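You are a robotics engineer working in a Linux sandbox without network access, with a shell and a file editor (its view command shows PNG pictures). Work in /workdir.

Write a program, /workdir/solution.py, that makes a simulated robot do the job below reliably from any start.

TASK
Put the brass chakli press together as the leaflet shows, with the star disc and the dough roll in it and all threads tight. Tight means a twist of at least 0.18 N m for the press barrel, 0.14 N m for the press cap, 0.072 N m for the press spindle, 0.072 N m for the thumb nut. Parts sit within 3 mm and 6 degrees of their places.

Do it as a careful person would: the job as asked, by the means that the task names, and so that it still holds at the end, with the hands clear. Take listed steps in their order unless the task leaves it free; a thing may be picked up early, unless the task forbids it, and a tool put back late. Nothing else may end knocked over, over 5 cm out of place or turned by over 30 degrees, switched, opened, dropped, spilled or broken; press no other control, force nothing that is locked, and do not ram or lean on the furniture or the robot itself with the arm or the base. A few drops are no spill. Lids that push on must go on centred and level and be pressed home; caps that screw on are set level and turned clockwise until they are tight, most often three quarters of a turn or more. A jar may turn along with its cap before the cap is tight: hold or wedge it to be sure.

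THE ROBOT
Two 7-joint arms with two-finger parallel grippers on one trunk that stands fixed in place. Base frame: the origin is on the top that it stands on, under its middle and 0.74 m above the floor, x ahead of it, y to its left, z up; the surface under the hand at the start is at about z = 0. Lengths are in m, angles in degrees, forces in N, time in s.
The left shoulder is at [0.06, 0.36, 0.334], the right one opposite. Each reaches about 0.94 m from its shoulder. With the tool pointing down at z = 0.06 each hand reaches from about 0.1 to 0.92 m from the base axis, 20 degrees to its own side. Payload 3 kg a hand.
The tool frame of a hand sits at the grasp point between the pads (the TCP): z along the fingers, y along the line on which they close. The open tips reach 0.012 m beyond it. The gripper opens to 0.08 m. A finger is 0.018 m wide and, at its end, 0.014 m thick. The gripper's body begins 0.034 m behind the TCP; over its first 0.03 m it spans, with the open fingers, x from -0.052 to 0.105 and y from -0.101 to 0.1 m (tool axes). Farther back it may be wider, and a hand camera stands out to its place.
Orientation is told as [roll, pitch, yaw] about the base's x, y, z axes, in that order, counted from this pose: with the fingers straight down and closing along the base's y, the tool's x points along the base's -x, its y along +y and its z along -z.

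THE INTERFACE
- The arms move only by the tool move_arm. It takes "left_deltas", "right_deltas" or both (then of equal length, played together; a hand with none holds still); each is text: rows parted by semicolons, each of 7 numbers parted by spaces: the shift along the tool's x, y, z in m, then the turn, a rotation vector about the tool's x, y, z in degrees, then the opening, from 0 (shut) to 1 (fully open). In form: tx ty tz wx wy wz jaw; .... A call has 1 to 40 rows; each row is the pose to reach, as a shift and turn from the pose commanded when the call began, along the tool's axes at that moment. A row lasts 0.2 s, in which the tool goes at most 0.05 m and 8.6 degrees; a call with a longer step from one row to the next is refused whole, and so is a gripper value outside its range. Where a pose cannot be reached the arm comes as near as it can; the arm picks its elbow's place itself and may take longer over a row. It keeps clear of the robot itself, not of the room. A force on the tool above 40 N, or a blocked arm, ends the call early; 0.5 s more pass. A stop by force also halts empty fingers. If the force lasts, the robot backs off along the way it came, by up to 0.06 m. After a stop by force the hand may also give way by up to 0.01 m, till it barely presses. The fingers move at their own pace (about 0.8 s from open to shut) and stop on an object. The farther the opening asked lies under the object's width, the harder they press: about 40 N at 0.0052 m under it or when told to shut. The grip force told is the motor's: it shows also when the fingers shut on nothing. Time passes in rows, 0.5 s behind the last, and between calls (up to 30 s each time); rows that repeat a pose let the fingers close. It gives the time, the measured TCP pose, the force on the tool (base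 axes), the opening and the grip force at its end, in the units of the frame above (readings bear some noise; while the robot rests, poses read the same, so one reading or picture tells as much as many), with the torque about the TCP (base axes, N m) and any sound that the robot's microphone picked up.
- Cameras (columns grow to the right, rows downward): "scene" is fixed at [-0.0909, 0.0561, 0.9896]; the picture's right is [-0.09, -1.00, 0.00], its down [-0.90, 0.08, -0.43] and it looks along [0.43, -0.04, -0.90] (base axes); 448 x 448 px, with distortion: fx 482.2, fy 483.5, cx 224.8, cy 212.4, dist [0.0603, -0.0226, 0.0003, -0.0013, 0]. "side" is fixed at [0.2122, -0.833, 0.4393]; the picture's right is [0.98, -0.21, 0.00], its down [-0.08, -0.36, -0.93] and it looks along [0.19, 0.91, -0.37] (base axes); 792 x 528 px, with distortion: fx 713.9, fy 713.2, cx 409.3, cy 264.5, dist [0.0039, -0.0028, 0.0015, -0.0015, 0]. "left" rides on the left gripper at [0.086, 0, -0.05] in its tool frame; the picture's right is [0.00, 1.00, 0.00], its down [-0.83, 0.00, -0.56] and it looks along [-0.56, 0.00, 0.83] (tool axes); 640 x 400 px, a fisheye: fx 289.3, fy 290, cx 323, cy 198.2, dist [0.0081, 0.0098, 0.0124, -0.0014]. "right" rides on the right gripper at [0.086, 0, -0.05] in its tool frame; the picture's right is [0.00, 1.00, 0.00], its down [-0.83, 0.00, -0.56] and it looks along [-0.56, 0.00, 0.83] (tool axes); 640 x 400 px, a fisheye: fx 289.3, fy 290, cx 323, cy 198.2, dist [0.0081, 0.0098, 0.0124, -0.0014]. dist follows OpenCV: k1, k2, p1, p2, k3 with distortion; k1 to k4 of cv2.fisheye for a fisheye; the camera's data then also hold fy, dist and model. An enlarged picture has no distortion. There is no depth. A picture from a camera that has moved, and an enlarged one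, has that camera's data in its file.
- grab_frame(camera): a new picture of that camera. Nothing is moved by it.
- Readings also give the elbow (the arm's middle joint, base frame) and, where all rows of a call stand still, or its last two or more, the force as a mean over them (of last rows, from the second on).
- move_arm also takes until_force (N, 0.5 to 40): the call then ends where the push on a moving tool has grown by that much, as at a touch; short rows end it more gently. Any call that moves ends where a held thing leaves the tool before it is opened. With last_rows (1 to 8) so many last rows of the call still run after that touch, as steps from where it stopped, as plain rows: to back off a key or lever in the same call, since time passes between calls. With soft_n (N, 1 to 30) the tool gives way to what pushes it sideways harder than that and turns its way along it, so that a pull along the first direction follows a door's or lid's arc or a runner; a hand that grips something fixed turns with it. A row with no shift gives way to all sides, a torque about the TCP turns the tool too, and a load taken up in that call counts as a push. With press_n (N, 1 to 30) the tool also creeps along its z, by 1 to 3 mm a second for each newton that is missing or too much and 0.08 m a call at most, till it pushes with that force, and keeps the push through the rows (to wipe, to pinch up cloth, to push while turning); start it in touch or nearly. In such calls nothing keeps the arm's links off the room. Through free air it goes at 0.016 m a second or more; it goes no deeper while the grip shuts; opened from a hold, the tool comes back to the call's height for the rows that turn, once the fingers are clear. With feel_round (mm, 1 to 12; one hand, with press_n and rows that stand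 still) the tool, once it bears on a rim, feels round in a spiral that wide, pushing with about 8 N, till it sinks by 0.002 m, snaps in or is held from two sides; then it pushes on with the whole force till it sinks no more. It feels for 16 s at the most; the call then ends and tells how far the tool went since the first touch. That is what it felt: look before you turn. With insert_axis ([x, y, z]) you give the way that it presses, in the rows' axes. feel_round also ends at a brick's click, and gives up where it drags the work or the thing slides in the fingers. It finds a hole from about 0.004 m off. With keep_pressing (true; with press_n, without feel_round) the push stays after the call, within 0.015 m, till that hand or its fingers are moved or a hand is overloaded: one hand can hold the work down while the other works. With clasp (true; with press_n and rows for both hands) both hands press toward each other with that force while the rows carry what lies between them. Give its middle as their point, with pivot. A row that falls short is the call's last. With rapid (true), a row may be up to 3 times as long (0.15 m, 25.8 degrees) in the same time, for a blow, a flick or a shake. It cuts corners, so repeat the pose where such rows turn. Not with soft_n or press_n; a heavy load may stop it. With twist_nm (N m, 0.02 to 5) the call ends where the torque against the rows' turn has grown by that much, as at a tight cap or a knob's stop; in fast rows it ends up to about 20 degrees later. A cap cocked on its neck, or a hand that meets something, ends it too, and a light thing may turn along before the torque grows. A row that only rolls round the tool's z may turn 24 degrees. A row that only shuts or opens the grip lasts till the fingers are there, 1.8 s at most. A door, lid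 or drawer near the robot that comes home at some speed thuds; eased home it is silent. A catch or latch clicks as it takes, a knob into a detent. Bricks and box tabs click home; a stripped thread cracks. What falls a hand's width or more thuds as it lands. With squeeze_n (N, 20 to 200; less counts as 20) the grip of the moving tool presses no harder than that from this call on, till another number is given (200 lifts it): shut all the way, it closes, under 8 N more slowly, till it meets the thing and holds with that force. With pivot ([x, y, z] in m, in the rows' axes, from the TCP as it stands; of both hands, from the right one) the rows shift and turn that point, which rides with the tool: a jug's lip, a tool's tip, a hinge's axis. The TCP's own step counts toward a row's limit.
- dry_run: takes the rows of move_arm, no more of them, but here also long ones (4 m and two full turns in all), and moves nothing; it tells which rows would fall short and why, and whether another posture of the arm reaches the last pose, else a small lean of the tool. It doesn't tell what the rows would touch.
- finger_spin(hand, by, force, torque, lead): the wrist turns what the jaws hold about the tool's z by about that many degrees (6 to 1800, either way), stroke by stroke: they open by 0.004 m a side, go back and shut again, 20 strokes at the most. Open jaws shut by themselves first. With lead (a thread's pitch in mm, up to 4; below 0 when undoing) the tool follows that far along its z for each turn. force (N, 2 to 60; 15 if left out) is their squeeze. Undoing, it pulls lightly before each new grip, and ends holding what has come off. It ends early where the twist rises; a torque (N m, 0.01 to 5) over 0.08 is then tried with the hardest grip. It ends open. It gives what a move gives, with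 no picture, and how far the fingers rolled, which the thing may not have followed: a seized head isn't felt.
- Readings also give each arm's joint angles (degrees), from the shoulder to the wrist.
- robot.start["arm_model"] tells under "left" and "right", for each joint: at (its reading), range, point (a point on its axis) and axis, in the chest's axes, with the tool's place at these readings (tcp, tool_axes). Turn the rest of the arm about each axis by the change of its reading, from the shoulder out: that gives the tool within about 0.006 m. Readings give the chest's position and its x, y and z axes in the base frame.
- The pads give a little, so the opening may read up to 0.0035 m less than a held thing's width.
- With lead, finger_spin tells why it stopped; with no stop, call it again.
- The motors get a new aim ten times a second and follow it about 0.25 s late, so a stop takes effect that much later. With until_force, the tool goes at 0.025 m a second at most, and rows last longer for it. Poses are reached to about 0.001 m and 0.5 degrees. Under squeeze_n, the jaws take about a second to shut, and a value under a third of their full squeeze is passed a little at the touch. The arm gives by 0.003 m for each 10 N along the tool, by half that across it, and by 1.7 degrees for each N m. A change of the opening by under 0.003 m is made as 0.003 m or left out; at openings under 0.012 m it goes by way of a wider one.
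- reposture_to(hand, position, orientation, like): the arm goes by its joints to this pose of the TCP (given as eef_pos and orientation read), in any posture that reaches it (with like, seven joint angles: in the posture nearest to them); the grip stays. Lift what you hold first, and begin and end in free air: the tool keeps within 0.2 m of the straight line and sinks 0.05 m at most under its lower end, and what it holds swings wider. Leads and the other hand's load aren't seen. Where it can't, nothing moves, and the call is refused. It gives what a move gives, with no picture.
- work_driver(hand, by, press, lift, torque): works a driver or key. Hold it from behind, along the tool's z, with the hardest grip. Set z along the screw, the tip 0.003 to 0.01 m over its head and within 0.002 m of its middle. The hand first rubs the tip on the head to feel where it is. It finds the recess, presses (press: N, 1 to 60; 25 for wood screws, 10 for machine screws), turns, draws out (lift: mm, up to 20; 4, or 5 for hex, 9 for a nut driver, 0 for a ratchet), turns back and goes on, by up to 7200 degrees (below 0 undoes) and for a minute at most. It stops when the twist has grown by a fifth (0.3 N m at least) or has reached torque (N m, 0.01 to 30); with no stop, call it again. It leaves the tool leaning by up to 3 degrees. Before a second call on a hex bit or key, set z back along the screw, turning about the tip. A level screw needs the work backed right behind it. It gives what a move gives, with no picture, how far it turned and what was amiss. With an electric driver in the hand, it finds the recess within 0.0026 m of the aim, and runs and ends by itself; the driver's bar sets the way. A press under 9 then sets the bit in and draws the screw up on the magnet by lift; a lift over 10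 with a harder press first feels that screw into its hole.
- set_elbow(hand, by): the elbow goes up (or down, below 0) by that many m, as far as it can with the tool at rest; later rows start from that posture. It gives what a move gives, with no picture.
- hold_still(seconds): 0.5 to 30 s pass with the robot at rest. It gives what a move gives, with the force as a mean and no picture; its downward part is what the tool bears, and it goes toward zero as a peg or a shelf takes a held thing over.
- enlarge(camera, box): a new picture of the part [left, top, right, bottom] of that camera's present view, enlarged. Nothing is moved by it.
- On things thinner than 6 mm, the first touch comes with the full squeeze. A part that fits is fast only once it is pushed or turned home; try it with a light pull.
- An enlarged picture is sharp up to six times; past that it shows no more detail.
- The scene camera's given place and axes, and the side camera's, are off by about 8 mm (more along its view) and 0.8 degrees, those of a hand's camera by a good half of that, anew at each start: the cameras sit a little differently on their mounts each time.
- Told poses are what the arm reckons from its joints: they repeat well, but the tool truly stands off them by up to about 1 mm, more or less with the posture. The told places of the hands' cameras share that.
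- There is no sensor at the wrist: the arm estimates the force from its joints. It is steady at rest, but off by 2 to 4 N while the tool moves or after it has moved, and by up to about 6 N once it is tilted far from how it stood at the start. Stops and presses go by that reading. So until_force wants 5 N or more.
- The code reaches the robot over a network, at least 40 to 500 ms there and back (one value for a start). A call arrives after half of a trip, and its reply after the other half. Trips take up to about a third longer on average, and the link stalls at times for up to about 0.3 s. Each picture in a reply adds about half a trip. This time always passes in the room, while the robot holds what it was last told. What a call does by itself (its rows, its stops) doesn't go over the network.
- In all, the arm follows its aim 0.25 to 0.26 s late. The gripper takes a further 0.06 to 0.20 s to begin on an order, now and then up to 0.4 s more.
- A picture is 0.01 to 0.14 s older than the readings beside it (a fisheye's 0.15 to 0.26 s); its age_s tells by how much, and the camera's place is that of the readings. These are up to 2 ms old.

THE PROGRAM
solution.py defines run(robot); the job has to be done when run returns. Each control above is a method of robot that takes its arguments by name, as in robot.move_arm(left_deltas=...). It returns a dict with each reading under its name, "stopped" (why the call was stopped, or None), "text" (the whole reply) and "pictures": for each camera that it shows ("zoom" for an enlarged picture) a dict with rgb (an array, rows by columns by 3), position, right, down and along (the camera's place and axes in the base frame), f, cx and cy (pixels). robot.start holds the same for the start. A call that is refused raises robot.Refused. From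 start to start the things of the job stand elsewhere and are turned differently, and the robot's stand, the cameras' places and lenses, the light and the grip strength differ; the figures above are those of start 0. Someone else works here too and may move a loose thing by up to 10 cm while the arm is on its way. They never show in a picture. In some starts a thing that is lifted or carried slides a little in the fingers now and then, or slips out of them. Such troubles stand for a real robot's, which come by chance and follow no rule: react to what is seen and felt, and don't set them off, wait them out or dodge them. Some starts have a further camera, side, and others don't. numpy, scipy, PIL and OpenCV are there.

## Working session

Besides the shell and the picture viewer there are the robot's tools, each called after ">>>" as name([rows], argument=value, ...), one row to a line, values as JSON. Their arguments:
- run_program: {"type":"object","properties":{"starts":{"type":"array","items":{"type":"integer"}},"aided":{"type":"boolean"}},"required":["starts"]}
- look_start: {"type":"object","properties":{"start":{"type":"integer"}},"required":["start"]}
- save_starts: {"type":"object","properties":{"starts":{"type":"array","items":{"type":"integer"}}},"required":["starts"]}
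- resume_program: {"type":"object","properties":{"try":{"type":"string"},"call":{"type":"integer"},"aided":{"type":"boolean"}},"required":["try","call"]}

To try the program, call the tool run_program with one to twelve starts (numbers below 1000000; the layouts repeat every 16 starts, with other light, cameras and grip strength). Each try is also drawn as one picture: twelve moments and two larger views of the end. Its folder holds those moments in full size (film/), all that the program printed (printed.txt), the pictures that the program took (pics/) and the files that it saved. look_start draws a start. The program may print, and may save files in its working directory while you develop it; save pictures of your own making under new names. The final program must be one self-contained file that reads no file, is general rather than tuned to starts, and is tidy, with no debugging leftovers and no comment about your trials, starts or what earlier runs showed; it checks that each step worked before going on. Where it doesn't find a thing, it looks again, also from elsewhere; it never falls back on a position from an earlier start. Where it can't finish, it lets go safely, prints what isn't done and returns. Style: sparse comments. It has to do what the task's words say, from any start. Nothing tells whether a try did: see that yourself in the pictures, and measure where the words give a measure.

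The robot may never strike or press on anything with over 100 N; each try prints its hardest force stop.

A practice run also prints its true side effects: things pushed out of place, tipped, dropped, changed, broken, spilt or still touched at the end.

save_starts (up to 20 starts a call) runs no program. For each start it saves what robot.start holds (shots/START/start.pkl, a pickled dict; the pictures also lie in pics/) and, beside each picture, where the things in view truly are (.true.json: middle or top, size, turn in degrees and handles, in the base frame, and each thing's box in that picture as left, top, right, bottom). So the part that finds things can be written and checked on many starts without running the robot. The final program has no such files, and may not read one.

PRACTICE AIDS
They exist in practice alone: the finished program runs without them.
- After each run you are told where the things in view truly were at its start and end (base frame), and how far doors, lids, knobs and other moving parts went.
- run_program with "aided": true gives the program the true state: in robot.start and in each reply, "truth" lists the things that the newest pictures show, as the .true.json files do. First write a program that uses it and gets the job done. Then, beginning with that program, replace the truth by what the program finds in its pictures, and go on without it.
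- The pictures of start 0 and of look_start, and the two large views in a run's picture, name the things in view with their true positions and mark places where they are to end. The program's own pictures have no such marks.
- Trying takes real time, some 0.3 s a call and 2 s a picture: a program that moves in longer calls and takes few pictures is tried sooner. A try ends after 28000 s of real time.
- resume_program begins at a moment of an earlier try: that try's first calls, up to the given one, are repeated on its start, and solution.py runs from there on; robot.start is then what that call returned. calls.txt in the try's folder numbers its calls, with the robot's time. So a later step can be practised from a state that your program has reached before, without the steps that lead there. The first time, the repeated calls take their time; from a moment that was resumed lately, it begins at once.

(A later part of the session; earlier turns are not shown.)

```bash
cd /workdir && wc -l src/*.py && cat src/j_build.py
```

```text
    99 src/a_geom.py
   107 src/b_arm.py
   215 src/c_hand.py
   136 src/d_shapes.py
   302 src/e_vision.py
   186 src/f_find.py
   211 src/g_motion.py
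   257 src/h_grips.py
   321 src/i_job.py
   436 src/j_build.py
  2270 total


# ---------------------------------------------------------------- building the press

@dataclass
class Step:
    """One picture of the leaflet.

    seat and entry are the heights of the part's foot over the ring's, at home and where it first bears;
    a part with no entry falls into place. push presses a thread while it runs and, at most, while it is
    tightened on the table; on a smooth part the fingers bear only some share of their squeeze as a push.
    """
    shape: Shape
    seat: float
    entry: float = 0.0
    pitch: float = 0.0
    push: tuple = ()
    share: float = np.inf


STEPS = (
    Step(DISC, 3 * MM),
    Step(BARREL, 5 * MM, 9 * MM, 2 * MM, (13,)),
    Step(DOUGH, 5 * MM),
    Step(PISTON, 54.6 * MM),
    Step(CAP, 85 * MM, 89 * MM, 2 * MM, (12,)),
    Step(SPINDLE, 88 * MM, 108 * MM, 5 * MM, (8, 18)),
    Step(CRANK, 170 * MM, 182 * MM),
    Step(NUT, 182.6 * MM, 188.6 * MM, 1 * MM, (6, 15), 0.46),
)
STROKE = 240
NEARLY_HOME = 50
TIPS = 12.7 * MM
WIDE, CLEAR = 0.026, 0.026
RIM, RAISE, LOCKING_TWIST = 0.058, 0.16, 0.3
FROM_THE_SIDE = frame((0, 0, 0), (1, 0, -0.1), -EZ)
ATTEMPTS = 12
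STILL = np.eye(4)


def clockwise(degrees):
    """Rows that wait for a push to build up and then roll the tool."""
    return [STILL] * 2 + [turn(EZ, a) for a in np.linspace(0, degrees, int(np.ceil(degrees / 20)) + 1)[1:]]


class Builder(Porter):
    """Puts the parts together."""

    def axis(self, height=0.0):
        return self.room.press[0].where[:3, 3] + (0, 0, height)

    def foot(self, thing):
        return thing.where[2, 3] - self.axis()[2]

    def holding(self, hand, height, yaw):
        """The tool pose that holds the load upright on the axis of the press."""
        local = inverse(hand.load.where)
        return pose(self.axis(height)) @ turn(EZ, yaw - heading(local @ pose(axes=TOOL_DOWN))) @ local

    def lower(self, hand, height, force=6.0):
        return hand.creep(self.holding(hand, height, hand.yaw), force)

    def work_points(self, hand):
        press = self.press_top()
        return np.vstack([press.points[press.points[:, 2] > press.top - 0.04], hand.held.points])[::5]

    def aim(self, hand):
        """Brings the load over the press and measures both."""
        load = hand.load
        depth = load.points[:, 2].max() - LENS[2, 3]
        radius = norm(load.shape.points[:, :2][load.shape.points[:, 2] < 0.02]).max() if load.shape.turned else 0.012
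        rise = np.clip(depth * ((LENS[0, 3] + 0.033) / (LENS[0, 3] - radius) - 1), 0.04, 0.11)
        height = self.press_top().shape.height + rise
        postures = self.room.circle(hand, [self.holding(hand, height, yaw) for yaw in range(0, 360, 20)], 120)
        if postures is None:
            raise Trouble(f"the {hand.name} hand cannot get over the press")
        views = self.views_from(hand, postures, lambda: self.work_points(hand), 0.012)
        self.measure_load(hand, views)
        self.locate_press(views)

    def wind_for(self, hand, low, windings):
        """Rolls the wrist to the first of some windings at which the hand has room at a low pose."""
        tools = [low @ turn(EZ, winding - hand.winding) for winding in windings]
        near = self.room.tool_clearance(tools, hand.opening + 0.012, skip=[t.shape for t in self.room.press])
        if near.max() < 0.002:
            raise Trouble("there is no room for the hand over the press")
        self.room.travel(hand, hand.wound(windings[np.argmax(np.minimum(near, 0.01))]))

    def come_down(self, hand, step):
        """Lowers the load to just over the press, and looks whether both are still as they were."""
        press = self.press_top()
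        windings = [-115] if step.entry else sorted(range(-120, 121, 15), key=lambda w: abs(w - hand.winding))
        height = press.shape.height + 5 * MM
        self.wind_for(hand, self.holding(hand, step.entry or height, hand.yaw), windings)
        if self.lower(hand, height + 3 * MM, 8.0):
            raise Trouble(f"the {step.shape.name} met something over the press")
        hand.rest()
        view = self.room.look(hand, np.vstack([press.points[::5], hand.held.points[::5]]), 0.008)
        seen = fit(press, [view], FINE, (0.002, 0.05))
        if seen.quality < 0.25 or norm(seen.middle - press.middle) > 0.003:
            raise Trouble("the press is not where it was")
        self.measure_load(hand, [view], 0.12)
        self.lower(hand, height - 2 * MM)

    def drop_in(self, hand, step):
        """Lets the part go with the fingertips just over the rim."""
        height = self.press_top().shape.height + TIPS + 1 * MM - hand.load.where[2, 3]
        if self.lower(hand, height, 5.0):
            if self.foot(hand.held) > height + 4 * MM:
                raise Trouble(f"the {step.shape.name} does not go in")
            hand.step(shift(z=-1.5 * MM))
        hand.release(0.008, CLEAR)

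    def set_on(self, hand, step):
        """Sets the part on the start of its thread, feeling round for it if it lands on the rim."""
        limit = step.entry + 2.2 * MM
        self.lower(hand, step.entry - 4 * MM)
        if self.foot(hand.held) > limit:
            hand.rest()
            self.measure_load(hand, [self.room.look(hand, hand.held.points[::5], 0.008)], 0.12)
        if self.foot(hand.held) > limit:
            hand.rows([STILL] * 3, press_n=8, feel_round=3)
        if self.foot(hand.held) > limit:
            raise Trouble(f"the {step.shape.name} does not find its thread")

    def slip_on(self, hand, step):
        """Turns the crank under a light push till it finds the square, then rocks it home."""
        self.lower(hand, step.entry - 5 * MM, 5.0)
        for _ in range(9):
            if self.foot(hand.held) < step.entry - 3 * MM:
                break
            hand.strain([turn(EZ, a) for a in np.arange(0, 21, 2.5)], 5)
        else:
            raise Trouble("the crank does not find the square")
        for _ in range(5):
            before = self.foot(hand.held)
            hand.strain([turn(EZ, a) for a in (0, -1.5, -3, -4, -3, -1.5, 0, 1, 0, -1, -1)], 9)
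            if self.foot(hand.held) > before - 0.4 * MM:
                break
        hand.release(0.012, CLEAR)

    def start_thread(self, hand, step):
        """The first stroke goes round the axis of the press, wherever the part sits in the fingers."""
        axis, tool, hand.load = pose(self.axis()), hand.tool, None
        arc = [inverse(tool) @ axis @ turn(EZ, -a) @ inverse(axis) @ tool for a in range(8, STROKE + 1, 8)]
        hand.strain([STILL] * 2 + arc, step.push[0])
        hand.release(WIDE, CLEAR)

    def wind_back(self, hand):
        hand.roll(-STROKE / 2 - hand.winding, 22.0)

    def recentre(self, place):
        self.place_press(shift(*place[:2], self.axis()[2]) @ turn(EZ, heading(self.room.press[0].where)))

    @contextlib.contextmanager
    def fresh_hold(self, hand, step, rise):
        """Holds the part for one stroke, so much higher than it is held when it is home.

        The wrist rolls back above the part: a finger that brushed it meanwhile would fling it out.
        """
        grip = WORKING_GRIPS[step.shape][0]
        self.wind_back(hand)
        low = pointing_down(self.axis(step.seat + rise + grip.where[2, 3]), hand.yaw)
        if hand.move(low, pace=0.005, until_force=10) and hand.tool[2, 3] > low[2, 3] + 5 * MM:
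            raise Trouble(f"the hand met something on its way to the {step.shape.name}")
        hand.grasp(grip.width)
        yield
        self.recentre(hand.tool[:3, 3])
        hand.release(WIDE, CLEAR)

    def feel_twist(self, hand, push):
        """One stroke in short steps, cut short by a slide or a jolt; gives the twists that the wrist feels."""
        twists, lowest = [], hand.tool[2, 3] - 4 * MM
        with contextlib.suppress(Trouble):
            if push:
                hand.strain([STILL] * 2, 0.55 * push)
            while len(twists) < STROKE // 30 and hand.tool[2, 3] > lowest:
                hand.strain(clockwise(30), push) if push else hand.roll(30, 15.0)
                twists.append(-hand.roll_torque)
        return twists

    def tighten(self, hand, step):
        """Turns on under a hard push till the wrist feels clearly more than its own friction.

        The push holds the ring on the table. Once the thread is home the whole press slips round, at about
        0.01 N m for each newton: well over the twist asked for, and too little to strip anything.
        The cap's twist goes through the barrel's thread as well.
        """
        self.wind_back(hand)
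        hand.idle_twists += self.feel_twist(hand, 0)
        twists = []
        for _ in range(10):
            with self.fresh_hold(hand, step, 0.0):
                push = float(np.clip(step.share * hand.read("grip_force"), *step.push))
                twists += self.feel_twist(hand, push)
            if len(twists) >= 16 and np.mean(twists[-16:]) > np.mean(hand.idle_twists) + 0.0035 * push:
                return
        raise Trouble(f"the {step.shape.name} does not get tight")

    def screw(self, hand, step, left):
        """Screws home a part that stands on its thread with about so many degrees left."""
        while left > NEARLY_HOME + 20:
            degrees = min(STROKE, left - NEARLY_HOME)
            with self.fresh_hold(hand, step, step.pitch * left / 360):
                hand.strain(clockwise(degrees), step.push[0])
            left -= degrees
        if step.shape is SPINDLE:
            # It has to meet the piston without a push, or it sinks into the dough and lifts the cap.
            with self.fresh_hold(hand, step, step.pitch * left / 360):
                hand.roll(STROKE / 2)
                hand.strain(clockwise(STROKE / 2), 2)
        if len(step.push) > 1:
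            return self.tighten(hand, step)
        with self.fresh_hold(hand, step, 0.0):
            hand.strain(clockwise(STROKE), step.push[0])

    def ways_to_ring(self, helper, beside):
        """Two postures by which a hand comes to the raised ring from the side, with its camera below."""
        tools = np.array([pose(self.axis(5 * MM)) @ turn(EZ, yaw) @ FROM_THE_SIDE for yaw in range(0, 360, 10)])
        paths = np.stack([tools @ shift(z=-0.08), tools], axis=1)
        near = self.room.tool_clearance(paths.reshape(-1, 4, 4), FULL_GAP).reshape(-1, 2).min(axis=1)
        postures, costs = self.room.postures(helper, paths, beside=beside)
        costs = np.where(near > 0.003, costs + self.room.whim(len(costs)), np.inf)
        if not np.isfinite(costs.min()):
            raise Trouble(f"the {helper.name} hand cannot get to the ring")
        return postures[costs.argmin()]

    @contextlib.contextmanager
    def raised(self, hand):
        """Holds the closed press up by the cap's rim, and stands it on its place again whatever happens."""
        stand, low = self.room.press[0].where.copy(), hand.tool
        try:
            hand.grasp(RIM)
            hand.load = self.press_top().moved(inverse(hand.tool))
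            hand.move(shift(z=0.012) @ low, pace=0.006)
            hand.move(shift(z=RAISE) @ low, pace=0.015)
            self.place_press(shift(z=RAISE) @ stand)
            yield
        finally:
            self.place_press(stand)
            if hand.load is not None:
                hand.load = None
                hand.move(pointing_down(low[:3, 3] + (0, 0, 0.02), hand.yaw), pace=0.015)
                hand.creep(pointing_down(low[:3, 3], hand.yaw))
            hand.release(FULL_GAP, APPROACH)

    @contextlib.contextmanager
    def ring_held(self, helper):
        before, at_ring = self.ways_to_ring(helper, helper.other.joints)
        helper.jaws(FULL_GAP)
        try:
            self.room.drive(helper, before)
            helper.repose(at_ring)
            helper.grasp(RIM)
            yield
        finally:
            if norm(helper.tool[:3, 3] - self.axis()) < 0.07:
                helper.jaws(FULL_GAP)
                helper.repose(before)
            self.room.drive(helper, PARKED)

    def wring(self, hand):
        if not hand.rows([turn(EZ, a) for a in range(3, 121, 3)], twist_nm=LOCKING_TWIST):
            raise Trouble("the barrel and the cap are not tight yet")

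    def lock(self, hand):
        """Tightens barrel and cap together against the other hand; on the table the ring would slip round first."""
        hand.jaws(FULL_GAP)
        low = self.axis(self.foot(self.room.press[-1]) + 5 * MM)
        self.wind_for(hand, pointing_down(low, hand.yaw), (-60, -30, -90, -115))
        if hand.creep(pointing_down(low + (0, 0, 0.04), hand.yaw)) or hand.creep(pointing_down(low, hand.yaw)):
            raise Trouble("the hand met something on its way to the cap")
        with self.raised(hand), self.ring_held(hand.other):
            self.wring(hand)

    def centre_disc(self, hand):
        """Nudges a disc that lies on the ring's rim into the ring, from all sides."""
        for windings in ((-105, 75, -90, 90), (-15, 0, 15), (-60, 120), (30, 45)):
            low = pointing_down(self.axis(RING.height + TIPS), hand.yaw)
            hand.jaws(FULL_GAP)
            self.wind_for(hand, low, windings)
            hand.creep(pointing_down(low[:3, 3], hand.yaw), 5.0)
            hand.jaws(0.049)
            hand.jaws(FULL_GAP)
            hand.step(shift(z=-0.08))

    def examine(self, hand, step):
        """Looks at the press from above; gives the part if it stands square on it, at whatever height."""
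        shape, press = step.shape, self.press_top()
        part = Thing(shape, pose(self.axis(step.seat)))
        whole = Thing(stack([(press.shape, 0), (shape, step.seat)]), pose(self.axis()))
        self.room.things.append(part)
        try:
            views = self.close_views(hand, whole, 0.012 if shape.turned else 0.04)
        finally:
            self.room.things.remove(part)
        if shape is DISC:
            star = find_star(views, self.axis())
            return None if star is None else Thing(DISC, pose(star - (0, 0, DISC.height / 2)))
        if shape in (DOUGH, PISTON):
            heights = part.top + np.arange(-12, 12.1, 0.5) * MM
            rim, clarity = rim_height(views, self.axis(press.shape.height), 0.0195 if shape is DOUGH else 0.0065, heights)
            return Thing(shape, shift(z=rim - part.top) @ part.where, clarity) if clarity > 0.22 else None
        starts = [part.moved(shift(z=z)).spun(a) for z in np.arange(0, step.entry - step.seat + 1 * MM, 4 * MM)
                  for a in range(0, 360, 360 if shape.turned else 20)]
        part = best_fit(fit(t, views, CLOSING_IN[2:], (0.003, (0.05, 0.05, 10)), 0.15 * MM) for t in starts)
        return part if part.quality > 0.35 and norm((part.where[:3, 3] - self.axis())[:2]) < 0.005 else None

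    def put_on(self, step):
        """Fetches the part and works it into the press."""
        if self.busy.load is None:
            self.fetch(step.shape)
        hand = self.busy
        self.aim(hand)
        self.come_down(hand, step)
        if step.pitch:
            self.set_on(hand, step)
            self.start_thread(hand, step)
            self.screw(hand, step, 360 * (step.entry - step.seat) / step.pitch - STROKE)
        elif step.entry:
            self.slip_on(hand, step)
        else:
            self.drop_in(hand, step)

    def lift_off(self, hand):
        """Raises the load a little. If the press comes along, the load has caught its thread and is left there."""
        press, low = self.press_top(), hand.tool
        hand.move(shift(z=8 * MM) @ low, pace=0.004)
        hand.rest()
        view = self.room.look(hand, press.points[::5], 0.015)
        stayed, came = (fit(press.moved(shift(z=z)), [view], FINE[2:], (0.001, 1)).quality for z in (0, 7 * MM))
        if came > stayed:
            hand.creep(low)
            hand.load = None

    def back_off(self, hand):
        """Draws the hand back from whatever it is at; it keeps only what it carries."""
        if hand.load is not None and self.press_top().distance(hand.held.points).min() < 2 * MM:
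            self.lift_off(hand)
        back = float(np.clip(0.3 - hand.tool[2, 3], 0.0, 0.06))
        if hand.load is None:
            hand.release(0.012, back)
        else:
            hand.move(shift(z=back) @ hand.tool, pace=0.015)

    def at_home(self, step, part):
        leeway = 6 if step.shape is DOUGH else 1.3 if step.pitch else 2.2
        return part is not None and abs(self.foot(part) - step.seat) < leeway * MM

    def go_on_with(self, step):
        """Looks whether the part is on the press already, and finishes it there if it can."""
        hand = self.busy
        part = self.examine(hand, step)
        if part is not None and step.shape is DISC and not self.at_home(step, part):
            self.centre_disc(hand)
            return True
        if part is not None and step.pitch and self.foot(part) < step.entry + 1.5 * MM:
            grip = WORKING_GRIPS[step.shape][0]
            self.recentre(part.where[:3, 3])
            low = pointing_down(self.axis(self.foot(part) + grip.where[2, 3]), hand.yaw)
            hand.jaws(grip.width + WIDE)
            self.wind_for(hand, low, [-115])
            if hand.creep(pointing_down(low[:3, 3] + (0, 0, CLEAR), hand.yaw)):
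                raise Trouble(f"the hand met something on its way to the {step.shape.name}")
            self.screw(hand, step, 360 * max(0.0, self.foot(part) - step.seat) / step.pitch)
            return True
        if part is not None and step.entry and not self.at_home(step, part):
            self.note(part)
        return self.at_home(step, part)

    def recover(self, step):
        """Finds out afresh where things are; tells whether the part is now thought to be in place."""
        room, hand = self.room, self.busy
        self.back_off(hand)
        if hand.load is not None and hand.pick.rest is None and room.setbacks % 2:
            self.search_press(self.close_views(hand, self.press_top(), 0.12, 0.14))
            return False
        if hand.load is not None:
            self.put_away(hand)
        elif norm(hand.tool[:2, 3] - self.axis()[:2]) < 0.05 and self.go_on_with(step):
            return True
        views = self.survey(hand) + self.survey(hand.other)
        self.search_press(views)
        self.take_stock(views, LOOSE[LOOSE.index(step.shape):])
        return not any(t.shape is step.shape and t.quality > 0.6 for t in room.things) and self.go_on_with(step)

    def complete(self, step):
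        """Does one step of the leaflet, and makes sure of it."""
        room = self.room
        for room.setbacks in range(ATTEMPTS):
            try:
                if not (room.setbacks and self.recover(step)):
                    self.put_on(step)
                self.back_off(self.busy)
                part = self.examine(self.busy, step)
                if not self.at_home(step, part):
                    raise Trouble(f"the {step.shape.name} is not in its place")
                self.forget(step.shape)
                room.press.append(Thing(step.shape, pose(self.axis(step.seat))))
                self.place_press(pose(self.axis()) @ turn(EZ, heading(part.where)))
                return
            except Trouble as trouble:
                print(f"Setback: {trouble}.")
        raise Trouble(f"the {step.shape.name} could not be fitted")

    def begin(self):
        for self.room.setbacks in range(ATTEMPTS):
            try:
                return self.get_to_know()
            except Trouble as trouble:
                print(f"Setback: {trouble}.")
        raise Trouble("the parts could not be found")

    def finish(self):
        """Puts down whatever is still held and takes both hands away."""
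        for act in (self.back_off, self.put_away):
            for hand in self.hands:
                with contextlib.suppress(Trouble):
                    if hand.load is not None or act == self.back_off:
                        act(hand)
        for hand in (self.busy, self.busy.other):
            with contextlib.suppress(Trouble):
                self.room.drive(hand, PARKED)


def run(robot):
    builder, done = Builder(robot), 0
    try:
        builder.begin()
        for step in STEPS:
            builder.complete(step)
            done += 1
        print("The press is together and its threads are tight.")
    except Trouble as trouble:
        print(f"Stopped, as {trouble}. Not done: {', '.join(step.shape.name for step in STEPS[done:])}.")
    builder.finish()
```

```bash
cd /workdir && cat src/c_hand.py && cat dev/full.py && cat dev/x_lock.py
```

```text
LENS = pose((0.086, 0, -0.05), np.column_stack([EY, unit((-0.8275, 0, -0.5615)), unit((-0.5615, 0, 0.8275))]))
FULL_GAP = 0.08
PARKED = np.array([20.0, -45.0, 0.0, 105.0, 0.0, 120.0, -45.0])


@dataclass
class View:
    """An undistorted picture with the tool's pose; the hand knows how its camera sits."""
    rgb: np.ndarray
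    f: float
    centre: np.ndarray
    hand: "Hand"
    tool: np.ndarray
    gap: float
    shades: np.ndarray
    others: list = field(default_factory=list)
    maps: dict = field(default_factory=dict)

    @property
    def camera(self):
        return self.tool @ LENS @ self.hand.mount

    def project(self, points, camera=None):
        local = apply(inverse(self.camera if camera is None else camera), points)
        return self.centre + self.f * local[..., :2] / np.maximum(local[..., 2:], 1e-4)

    def inside(self, pixels, border=0):
        size = np.array(self.rgb.shape[1::-1])
        return np.all((pixels >= border) & (pixels <= size - 1 - border), axis=-1)

    def from_tool(self):
        back = inverse(self.tool)
        return replace(self, tool=np.eye(4), shades=self.shades[:0], others=[t.moved(back) for t in self.others])


class Hand:
    """One arm with its gripper and camera. All hands share the newest readings."""

    def __init__(self, robot, name, readings):
        self.robot, self.name, self.readings = robot, name, readings
        start = robot.start
        chest = pose(start["chest position"], np.array(start["chest axes"]).T)
        self.arm = Kinematics(start["arm_model"][name], chest)
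        self.lens = {key: start["pictures"][name][key] for key in ("f", "cx", "cy")}
        self.picture_size = np.array(start["pictures"][name]["rgb"].shape[1::-1])
        self.side = np.sign(self.arm.shoulder[1])
        self.mount = np.eye(4)
        self.colours = None
        self.opening = min(FULL_GAP, self.gap)
        self.load = None
        self.pick = None
        self.sunk = 0.0
        self.idle_twists = []
        self.other = None

    def read(self, key):
        return np.array(self.readings[f"{self.name}_{key}"], float)

    @property
    def tool(self):
        axes = Rotation.from_euler("xyz", self.read("orientation"), degrees=True).as_matrix()
        return pose(self.read("eef_pos"), axes @ TOOL_DOWN)

    @property
    def joints(self):
        return self.read("joint angles")

    @property
    def winding(self):
        """How far the wrist is rolled clockwise from the middle of its range."""
        return (self.joints[6] - self.arm.easy[6]) * self.arm.roll_sign

    def wound(self, winding):
        return np.append(self.joints[:6], self.arm.easy[6] + winding * self.arm.roll_sign)

    @property
    def yaw(self):
        return heading(self.tool @ pose(axes=TOOL_DOWN))

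    @property
    def held(self):
        return self.load.moved(self.tool)

    @property
    def gap(self):
        return float(self.read("finger_gap"))

    @property
    def roll_torque(self):
        return float(self.read("wrist_torque") @ self.tool[:3, 2])

    def call(self, control, **arguments):
        try:
            reply = getattr(self.robot, control)(**arguments)
        except self.robot.Refused as refusal:
            raise Refusal(f"{control} was refused: {refusal}") from refusal
        if "time" in reply:
            self.readings.update(reply)
        if self.load and (self.gap < 0.004 or "left the tool" in (reply.get("stopped") or "")):
            load, self.load = self.load, None
            self.rest(1.0)
            if self.gap > 0.004 and self.read("grip_force") > 0.4:
                self.load = load
            raise Trouble(f"the {load.shape.name} slipped {'in' if self.load else 'out of'} the hand")
        return reply

    def text(self, steps):
        rows = [(*t[:3, 3], *np.degrees(rotvec(t[:3, :3])), self.opening / FULL_GAP) for t in steps]
        return {f"{self.name}_deltas": "; ".join(" ".join(f"{v:.5f}" for v in row) for row in rows)}

    def rows(self, steps, **options):
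        """Runs steps given in the tool's own frame; tells why they were stopped, if they were."""
        return self.call("move_arm", **self.text(steps), **options)["stopped"]

    def step(self, change, pace=0.025, spin=7.0, **options):
        degrees = np.degrees(norm(rotvec(change[:3, :3])))
        count = int(np.clip(np.ceil(max(norm(change[:3, 3]) / pace, degrees / spin)), 1, 40))
        return self.rows([blend(np.eye(4), change, k / count) for k in range(1, count + 1)], **options)

    def move(self, goal, **options):
        return self.step(inverse(self.tool) @ goal, **options)

    def creep(self, goal, force=8.0):
        """Goes straight to the goal, mending its course on the way; tells whether a touch stopped it."""
        for short, pace in ((9 * MM, 5 * MM), (3 * MM, 2 * MM), (0.0, 1.5 * MM)):
            way = goal[:3, 3] - self.tool[:3, 3]
            if short == 0 or norm(way) > short + 2 * MM:
                if self.move(pose(-short * unit(way)) @ goal, pace=pace, spin=2.0, until_force=force):
                    return True
        return False

    def roll(self, degrees, spin=20.0):
        count = int(np.clip(np.ceil(abs(degrees) / spin), 1, 40))
        return self.rows([turn(EZ, degrees * k / count) for k in range(1, count + 1)])

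    def strain(self, steps, push):
        """Runs steps under a push along the tool, giving way sideways so that nothing is tipped."""
        self.sunk = push * 0.4 * MM
        stopped = self.rows(steps, press_n=push, soft_n=2)
        if stopped:
            raise Trouble(f"the {self.name} hand was stopped: {stopped}")

    def rest(self, seconds=0.5):
        self.call("hold_still", seconds=seconds)

    def jaws(self, opening):
        self.opening = float(np.clip(opening, 0, FULL_GAP))
        self.rows([np.eye(4)])

    def grasp(self, width):
        self.jaws(0.0)
        if self.gap > width:
            self.rest()
        if abs(self.gap - width + 0.001) > 0.004:
            raise Trouble(f"the {self.name} hand missed its grip")

    def hug(self, width):
        """Closes on something soft till it presses with a newton or two."""
        for under in (3.3, 6.4):
            self.jaws(width - under * MM)
            forces = []
            for _ in range(3):
                self.rest()
                forces.append(self.read("grip_force"))
            if np.mean(forces[1:]) > 0.7:
                return
        raise Trouble(f"the {self.name} hand missed its grip")

    def release(self, spare, back):
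        """Opens the jaws and draws them back, the farther after a push, which leaves the arm's aim too deep."""
        self.load = None
        self.jaws(self.gap + spare)
        back, self.sunk = back + self.sunk, 0.0
        self.step(shift(z=-back), pace=0.015)

    def repose(self, joints, splits=2):
        """Goes straight by the joints, in halves where the tool would swing wide or the whole is refused."""
        tools = self.arm.forward(np.linspace(self.joints, joints, 21))
        places, goal = tools[:, :3, 3], tools[-1]
        astray = norm(places - np.linspace(places[0], places[-1], 21)).max()
        if astray < 0.16 and places[:, 2].min() > places[[0, -1], 2].min() - 0.035:
            angles = Rotation.from_matrix(goal[:3, :3] @ TOOL_DOWN).as_euler("xyz", degrees=True)
            try:
                stopped = self.call("reposture_to", hand=self.name, position=goal[:3, 3].tolist(),
                                    orientation=angles.tolist(), like=np.asarray(joints).tolist())["stopped"]
            except Refusal:
                if not splits:
                    raise
                splits -= 1
            else:
                if stopped:
                    raise Trouble(f"the {self.name} arm was stopped: {stopped}")
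                return
        self.repose((self.joints + joints) / 2, splits)
        self.repose(joints, splits)

    def look(self, points, margin, others=()):
        """Takes an enlarged picture of some points and a margin round them."""
        local = apply(inverse(self.tool @ LENS @ self.mount), np.atleast_2d(points))
        pixels = self.lens["f"] * np.arctan2(norm(local[:, :2]), local[:, 2])[:, None] * unit(local[:, :2])
        extra = self.lens["f"] * np.arctan2(margin, norm(local))[:, None]
        low, high = (pixels - extra).min(axis=0), (pixels + extra).max(axis=0)
        middle = (low + high) / 2 + (self.lens["cx"], self.lens["cy"])
        half = np.clip((high - low).max() / 2, 45, self.picture_size[1] / 2)
        middle = np.clip(middle, half, self.picture_size - half)
        box = [int(v) for v in (*(middle - half), *(middle + half))]
        shot = self.call("enlarge", camera=self.name, box=box)["pictures"]["zoom"]
        shades = np.vstack([hand.bulk(hand.joints) for hand in (self, self.other)])
        others = [*others, self.held] if self.load else list(others)
        return View(shot["rgb"], shot["f"], np.array([shot["cx"], shot["cy"]]), self, self.tool, self.gap, shades, others)

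    def bulk(self, joints):
        return np.vstack([np.column_stack([self.arm.balls(joints)[0], self.arm.radii]), self.arm.column])
def truths():
    out = []
    for n, t in TRUTH.items():
        if 'board' in n or 'leaflet' in n or 'tilt' not in t: continue
        out.append('%s %s t%s z%s' % (n.replace('press ', ''), [round(1000*x) for x in t['centre'][:2]], t['tilt'], [round(1000*x) for x in t['foot_top_z']]))
    return ' | '.join(out)
_complete, _begin, _recover = Builder.complete, Builder.begin, Builder.recover
def complete(self, step):
    _complete(self, step); checkpoint(self, step.shape.name.split()[0]); log('TRUTH', truths())
def begin(self):
    _begin(self); checkpoint(self, 'known'); log('TRUTH', truths())
def recover(self, step):
    log('TRUTH', truths()); return _recover(self, step)
Builder.complete, Builder.begin, Builder.recover = complete, begin, recover
def resume(robot, run, name):
    builder = restore(robot, run, name)
    try:
        for step in STEPS[len(builder.room.press) - 1:]: builder.complete(step)
        print('The press is together')
    except Trouble as trouble: print('Stopped', trouble)
    builder.finish()
_set_on = Builder.set_on
REF = {}
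def angles():
    r, b, c = (truth(n)['yaw'] for n in ('press ring', 'press barrel', 'press cap'))
    return (r - b) % 360, (b - c) % 360
def set_on(self, hand, step):
    REF[step.shape.name] = angles()[step.shape is CAP]; return _set_on(self, hand, step)
Builder.set_on = set_on
def theta(h):
    h.call('grab_frame', camera='scene'); h.call('grab_frame', camera=h.name)
    a = angles(); return '%d/%d' % (wrap(a[0] - REF['barrel']), wrap(a[1] - REF['cap']))
N = int(''.join(c for c in os.getcwd().split('start')[-1] if c.isdigit()) or 0)
_wring = Builder.wring
def wring(self, h):
    o = h.other
    def st(): return '%.2f,%.2f' % (-h.roll_torque, o.read('wrist_torque')[2])
    h.rest(); y = h.yaw; print('G %.0f %.0f F' % (h.read('grip_force'), o.read('grip_force')), h.read('contact_force'), o.read('contact_force'), 'before', theta(h), st())
    if N % 3 == 0: h.rows([STILL], squeeze_n=20)
    _wring(self, h); print('stop at %.0f' % wrap(y - h.yaw), theta(h), st())
    out = []
    for k in range(16):
        r = h.call('move_arm', **h.text([turn(EZ, a) for a in (1.5, 3)]))
        out.append('%.0f:%s%s%s' % (wrap(y - h.yaw), st(), ' [%s]' % theta(h) if k % 2 else '', ' CRACK' if 'crack' in r['text'] else ''))
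    print(' '.join(out))
Builder.wring = wring
def run(robot):
    b = Builder(robot); b.begin()
    for step in STEPS[:5]: b.complete(step)
    h = b.busy
    for k in range(2):
        try: b.lock(h); break
        except Trouble as e: print('lock trouble', e); print(truths()); h.rest(2)
    print('end', theta(h), truth('press ring')['centre'], truth('press ring')['tilt'])
    rise = 0.16 if N in (12, 13, 6, 1) else 0.06
    h.creep(pointing_down(b.axis(0.09), h.yaw)); h.grasp(RIM); h.move(shift(z=rise) @ h.tool, pace=0.015); h.jaws(0.062); h.rest(2)
    print('dropped from', rise, theta(h), truth('press ring')['centre'], truth('press ring')['tilt'])
```

```bash
cd /workdir && cat src/i_job.py
```

```text
# ---------------------------------------------------------------- knowing the table

LOOSE = (DISC, BARREL, DOUGH, PISTON, CAP, SPINDLE, CRANK, NUT)
SURVEY_EYES = ((0.33, 0.42, 0.44), (0.5, 0.22, 0.44), (0.3, 0.02, 0.44))
ON_TABLE = ((0.02, 0.02, 0.0003), 0.05)
CLOSING_IN = np.r_[COARSE, FINE[3:]]


def spot_ring(views, low, high):
    """The likeliest place of the empty ring in each view, with a score."""
    found = []
    for view in views:
        plan = Plan([view], low, high, 3 * MM)
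        found += plan.peaks([plan.match(RING, np.eye(4), [0.007], "brass", 0.006)], [np.eye(4)], 1, 0.03)
    return found


def variants(thing):
    """Other ways in which a part could lie and look much the same from afar."""
    shape, foot = thing.shape, thing.points[:, 2].min()
    if shape in (NUT, CRANK):
        rests = [(rest, yaw) for rest in shape.rests()
                 for yaw in ([0] if shape.turned and abs(rest[2, 2]) > 0.99 else range(0, 360, 60 if shape.turned else 180))]
        base = shift(*thing.middle[:2], foot) @ turn(EZ, heading(thing.where))
        return [thing] + [Thing(shape, base @ turn(EZ, yaw) @ rest) for rest, yaw in rests]
    return [thing]


def best_fit(fits):
    return max(fits, key=lambda t: t.quality)


class Scout:
    """Finds the things on the table and keeps track of them."""

    def __init__(self, robot):
        readings = dict(robot.start)
        self.hands = [Hand(robot, name, readings) for name in HANDS]
        self.hands[0].other, self.hands[1].other = self.hands[::-1]
        self.room = Room(self.hands)
        self.busy = self.hands[0]

    def clear_the_view(self):
        for hand in self.hands:
            hand.opening = FULL_GAP
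            hand.move(shift(z=max(0.0, 0.38 - hand.tool[2, 3])) @ hand.tool, pace=0.04)
        for hand in sorted(self.hands, key=lambda h: -h.side * h.tool[1, 3]):
            self.room.drive(hand, PARKED)

    def survey(self, hand, wide=None):
        """Views of one side of the table, from other places after each setback."""
        room, views, target = self.room, [], (0.3, hand.side * 0.22, 0)
        for x, y, z in SURVEY_EYES:
            eye = np.array((x, hand.side * y, z)) + 0.04 * room.whim(3) - 0.04 * room.whim(3)
            room.travel(hand, room.vantage(hand, [eye], target))
            hand.rest()
            views.append(hand.look(target, 0.25))
            if wide is not None:
                wide.append(hand.look(target, 1.0))
        return views

    def calibrate(self, hand, far):
        """Learns how the camera sits on the hand from views of the ring."""
        seen = spot_ring(far, (0.1, -0.3), (0.46, 0.36))
        if not seen:
            raise Trouble("the ring is not in sight")
        place, views = max(seen, key=lambda s: s[0])[1][:3, 3], []
        for offset in ((0.03, hand.side * 0.07, 0.24), (0, 0, 0.125)):
            postures, cost = self.room.postures(hand, [[pointing_down(place + offset, -hand.side * 90)]])
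            if not np.isfinite(cost[0]):
                raise Trouble(f"the {hand.name} hand cannot get over the ring")
            for roll in (-90, 0, 90)[::1 if not views else -1]:
                self.room.travel(hand, np.append(postures[0, 0, :6], hand.arm.easy[6] + roll))
                hand.rest()
                views.append(hand.look(place + (0, 0, 0.007), 0.05))
            seen = [where[:3, 3] for score, where in spot_ring(views, place[:2] - 0.06, place[:2] + 0.06) if score > 0.6]
            if len(seen) < len(views):
                raise Trouble("the ring is not where it was")
            place = np.mean(seen, axis=0)
        hand.mount = np.eye(4)
        ring = fit(Thing(RING, pose(place)), views, np.r_[12 * MM, COARSE], ON_TABLE, 0.15 * MM, calibrate=True)
        ring = fit(Thing(RING_FACE, ring.where), views, FINE[2:], ON_TABLE, 0.15 * MM, calibrate=True)
        if ring.quality < 0.55:
            raise Trouble("the views of the ring do not agree")
        return Thing(RING, shift(*ring.where[:2, 3]), ring.quality)

    def take_stock(self, views, shapes):
        room = self.room
        plan = Plan(views, (0.07, -0.5), (0.56, 0.56), 2.5 * MM)
        plan.explain([room.leaflet, *room.press])
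        found, chosen, wanted = [], [], [*shapes, DISC, DISC]
        for sought in (LOOSE[:-2], [CRANK], [NUT], LOOSE):
            for shape in sought:
                if wanted.count(shape) > sum(t.shape is shape and t.quality > 0.6 for t in chosen):
                    found += candidates(plan, shape, room.boards)
            chosen = choose(found, wanted, room.press)
            plan.explain([t for t in chosen if t.quality > 0.6])
            for view in views:
                view.others = [t for t in chosen if t.quality > 0.6]
        discs = sorted((t for t in chosen if t.shape is DISC), key=lambda t: -open_centre(t, views))
        for k, disc in enumerate(discs):
            if k or DISC not in shapes or open_centre(disc, views) < 0.4:
                disc.shape = SPARE
        room.things = [tidy_frame(t) for t in chosen]

    def get_to_know(self):
        room, near, wide = self.room, [], []
        self.clear_the_view()
        for hand in self.hands:
            views = self.survey(hand, wide)
            learn_colours(hand, views)
            room.press = [self.calibrate(hand, views)]
            near += views
            self.busy = hand
        room.leaflet, room.boards = find_furniture(wide)
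        self.take_stock(near, LOOSE)
        for thing in room.things:
            foot = shift(*thing.where[:2, 3], BOARD.height)
            if thing.shape in (DISC, SPARE) and thing.where[2, 3] > 0.017:
                room.stands.append(Thing(PEDESTAL, foot))
            if thing.shape is SPINDLE and lean(thing.where) < 10:
                room.stands.append(Thing(HOLDER, foot))

    def known(self, shape):
        for thing in self.room.things:
            if thing.shape is shape:
                return thing
        raise Trouble(f"the {shape.name} has not been found")

    def forget(self, shape):
        self.room.things = [t for t in self.room.things if t.shape is not shape]

    def note(self, thing):
        self.forget(thing.shape)
        self.room.things.append(tidy_frame(thing))
        return self.room.things[-1]

    def views_from(self, hand, postures, points, margin):
        self.busy, views = hand, []
        for posture in postures:
            self.room.travel(hand, posture)
            hand.rest()
            views.append(self.room.look(hand, points(), margin))
        return views

    def close_views(self, hand, thing, margin=0.022, height=0.07):
        room = self.room
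        poses = [pointing_down((*thing.middle[:2], thing.top + rise), yaw)
                 for rise in (height, height + 0.05) for yaw in range(0, 360, 40)]
        postures = room.circle(hand, poses, 100)
        if postures is None:
            eyes = thing.middle + np.vstack([ring_of(8, 0.1, 0.17), ring_of(8, 0.12, 0.26)])
            first = room.vantage(hand, eyes, thing.middle)
            taken = (hand.arm.forward(first)[0] @ LENS)[:3, 3]
            postures = first, room.vantage(hand, eyes[norm((eyes - taken)[:, :2]) > 0.1], thing.middle)
        return self.views_from(hand, postures, lambda: thing.points[::5], margin)

    def inspect(self, hand, thing):
        """Measures a part from near by, with the hand that is to take it."""
        views = self.close_views(hand, thing)
        if thing.shape is NUT:
            # Its outline is nearly a ball's, so it is fitted only in the ways in which it can rest.
            fits = [judge(fit(t, views, CLOSING_IN, (0.01, (0.05, 0.05, 20))), views) for t in variants(thing)[1:]]
            best = max(fits, key=lambda t: t.quality + face_edges(t, views))
        else:
            best = best_fit(judge(fit(t, views, CLOSING_IN, (0.01, 20)), views) for t in variants(thing))
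        if best.quality < 0.3:
            raise Trouble(f"the {thing.shape.name} is not where it was")
        if best.shape is BARREL and bead_lead(best, views) < 1:
            best = flipped(best)
        if best.shape is not SPINDLE and lean(best.where) < 6:
            flat = judge(fit(level(best), views, FINE[1:], (0.002, (0.02, 0.02, 5))), views)
            best = flat if flat.quality > best.quality - 0.1 else best
        return self.note(best), views

    def press_top(self):
        """What is built so far, as one thing whose origin is the ring's."""
        ring, *rest = self.room.press
        outer = [t for t in self.room.press if t.shape not in (DISC, DOUGH, PISTON)]
        if len(outer) == 1:
            return Thing(FULL_RING if rest else RING, ring.where.copy())
        shape = stack([(t.shape, t.where[2, 3] - ring.where[2, 3]) for t in outer])
        return Thing(shape, pose(ring.where[:3, 3]) @ turn(EZ, heading(rest[-1].where)))

    def place_press(self, where):
        base = self.room.press[0].where[2, 3]
        for part in self.room.press:
            part.where = where @ shift(z=part.where[2, 3] - base)

    def locate_press(self, views, places=(), wobble=0.15 * MM):
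        """Fits the press where it was last seen and at some other places."""
        press, slack = self.press_top(), ((0.01, 0.01, 0.001), (0.05, 0.05, 10))
        fits = [fit(Thing(press.shape, place), views, CLOSING_IN, slack, wobble) for place in (press.where, *places)]
        seen = max(fits, key=lambda t: t.quality + 0.1 * (t is fits[0]))
        if not press.shape.turned:
            seen = best_fit(fit(seen.spun(yaw), views, COARSE[2:5], slack, wobble) for yaw in range(0, 360, 12))
            seen = fit(seen, views, FINE, slack, wobble)
        if seen.quality < 0.3:
            raise Trouble("the press is not where it was")
        base = ground(self.room.boards, seen.where[:3, 3])
        self.place_press(shift(*seen.where[:2, 3], base) @ turn(EZ, heading(seen.where)))
        return seen

    def search_press(self, views):
        press = self.press_top()
        plan = Plan(views, press.where[:2, 3] - 0.16, press.where[:2, 3] + 0.16, 2.5 * MM)
        heights = [z for z in (0.011, 0.03, 0.06, 0.09) if z < press.shape.height]
        peaks = plan.peaks([plan.match(press.shape, np.eye(4), heights, "brass", 0.006)], [np.eye(4)], 6, 0.03)
        places = [shift(z=ground(self.room.boards, where[:3, 3])) @ where for _, where in peaks
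                  if all(norm((t.middle - where[:3, 3])[:2]) > 0.02 for t in self.room.things)]
        self.locate_press(views, places, 0.7 * MM)


# ---------------------------------------------------------------- taking things

LOAD_SLACK = {CRANK: ((0.0007, 0.001, 0.004), (0.7, 1.0, 2.0)), DOUGH: ((0.0005, 0.0005, 0.002), 0.01)}


class Porter(Scout):
    """Picks parts up, and stands those upright that lie otherwise."""

    def plan_pick(self, thing, hands):
        """A working grip if the part stands fit for one, else a plan to move it."""
        hands = {hand: 0.5 * (hand is not self.busy) for hand in hands}
        pick = working_pick(self.room, thing, hands)
        return (thing, pick, None, None) if pick else plan_move(self.room, thing, hands)

    def likely_hand(self, thing):
        if thing.shape is not NUT:
            with contextlib.suppress(Trouble):
                return self.plan_pick(thing, self.hands)[1].hand
        workers = self.room.workers()
        return min(self.hands, key=lambda h: abs(norm((thing.middle - h.arm.shoulder)[:2]) - 0.55) + workers.get(h, 3) / 20)

    def pick_up(self, thing, pick, views):
        room, hand, shape = self.room, pick.hand, thing.shape
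        hand.jaws(pick.opening)
        room.travel(hand, pick.postures[0])
        self.busy = hand
        hand.rest()
        view = room.look(hand, thing.points[::5], 0.012)
        again = fit(thing, [view], FINE, (0.002, 1))
        if again.quality < 0.3 or norm(again.middle - thing.middle) > 0.003:
            raise Trouble(f"the {shape.name} is not where it was")
        tilt = 0.02 if lean(thing.where) < 0.3 else 2
        thing = fit(thing, [view, *views[-2:]], FINE[2:], (0.002, (tilt, tilt, 2)))
        if shape is DISC and pick.grip.back == SKIM:
            hand.creep(thing.where @ pick.grip.where @ shift(z=5 * MM), 5.0)
        elif hand.creep(thing.where @ pick.grip.where):
            raise Trouble(f"the hand met something on its way to the {shape.name}")
        (hand.hug if shape is DOUGH else hand.grasp)(pick.grip.width)
        hand.pick, hand.load = pick, thing.moved(inverse(hand.tool))
        hand.load.where[1, 3] -= apply(hand.load.where, pick.grip.where[:3, 3])[1]
        self.forget(shape)
        hand.move(shift(z=0.012) @ hand.tool, pace=0.006)
        hand.move(shift(z=0.058) @ hand.tool, pace=0.015)

    def measure_load(self, hand, views, least=0.25):
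        """Finds how the load sits in the fingers, in which it may have slid down."""
        load, views = hand.load, [v.from_tool() for v in views]
        swing = 0.7 if hand.pick.rest is None else 5.0
        slack = LOAD_SLACK.get(load.shape, ((0.004, 0.001, 0.004), (0.7, swing, 0.7)))
        squeeze = np.diag([1, hand.gap / hand.pick.grip.width if load.shape is DOUGH else 1, 1, 1])
        down, fits = hand.tool[2, :3] * (-1, 0, -1), []
        for slide in np.array([0, 4, 8, 12]) * MM:
            seen = fit(load.moved(pose(slide * down) @ squeeze), views, np.r_[COARSE[2:4], FINE[1:]], slack, 0.05 * MM)
            fits.append(replace(seen, quality=seen.quality - 8 * slide))
        seen = best_fit(fits)
        if seen.quality >= 0.25:
            hand.load = load.moved(pose(seen.middle - load.middle)) if load.shape is DOUGH else seen
        elif hand.read("grip_force") < 0.4:
            hand.load = None
        if seen.quality < least or hand.load is None:
            raise Trouble(f"the {load.shape.name} is not in the hand as it was")

    def let_down(self, hand, tool):
        hand.creep(shift(z=0.6 * MM) @ tool, 6.0)
        thing = hand.held
        hand.release(0.014, APPROACH)
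        self.note(settled(self.room, thing))

    def set_down(self, hand, place, postures):
        self.room.travel(hand, postures[0])
        hand.rest()
        self.measure_load(hand, [self.room.look(hand, hand.held.points[::5], 0.012)])
        self.let_down(hand, place @ inverse(hand.load.where))

    def put_away(self, hand):
        """Sets the load down on a free spot, or else lowers it where it is."""
        held, pick = hand.held, replace(hand.pick, postures=[hand.joints])
        if pick.rest is None:
            pick.grip = replace(pick.grip, where=inverse(hand.load.where))
            pick.rest = grounded(held.shape, level(held).where)
        for _, place, postures in plan_set_down(self.room, pick, held)[:2]:
            try:
                self.room.travel(hand, postures[0])
            except Trouble:
                if hand.load is None:
                    raise
            else:
                return self.let_down(hand, place @ inverse(hand.load.where))
        self.let_down(hand, shift(z=-airborne(self.room.boards, hand.held)) @ hand.tool)

    def fetch(self, shape):
        """Ends with the part lifted in a working grip."""
        for _ in range(5):
            hand = self.likely_hand(self.known(shape))
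            hand.jaws(FULL_GAP)
            thing, views = self.inspect(hand, self.known(shape))
            thing, pick, place, postures = self.plan_pick(thing, self.hands)
            if pick.hand is not hand:
                pick.hand.jaws(FULL_GAP)
                thing, views = self.inspect(pick.hand, thing)
                thing, pick, place, postures = self.plan_pick(thing, [pick.hand])
            self.pick_up(thing, pick, views)
            if place is None:
                return
            self.set_down(pick.hand, place, postures)
        raise Trouble(f"the {shape.name} will not stand upright")
```

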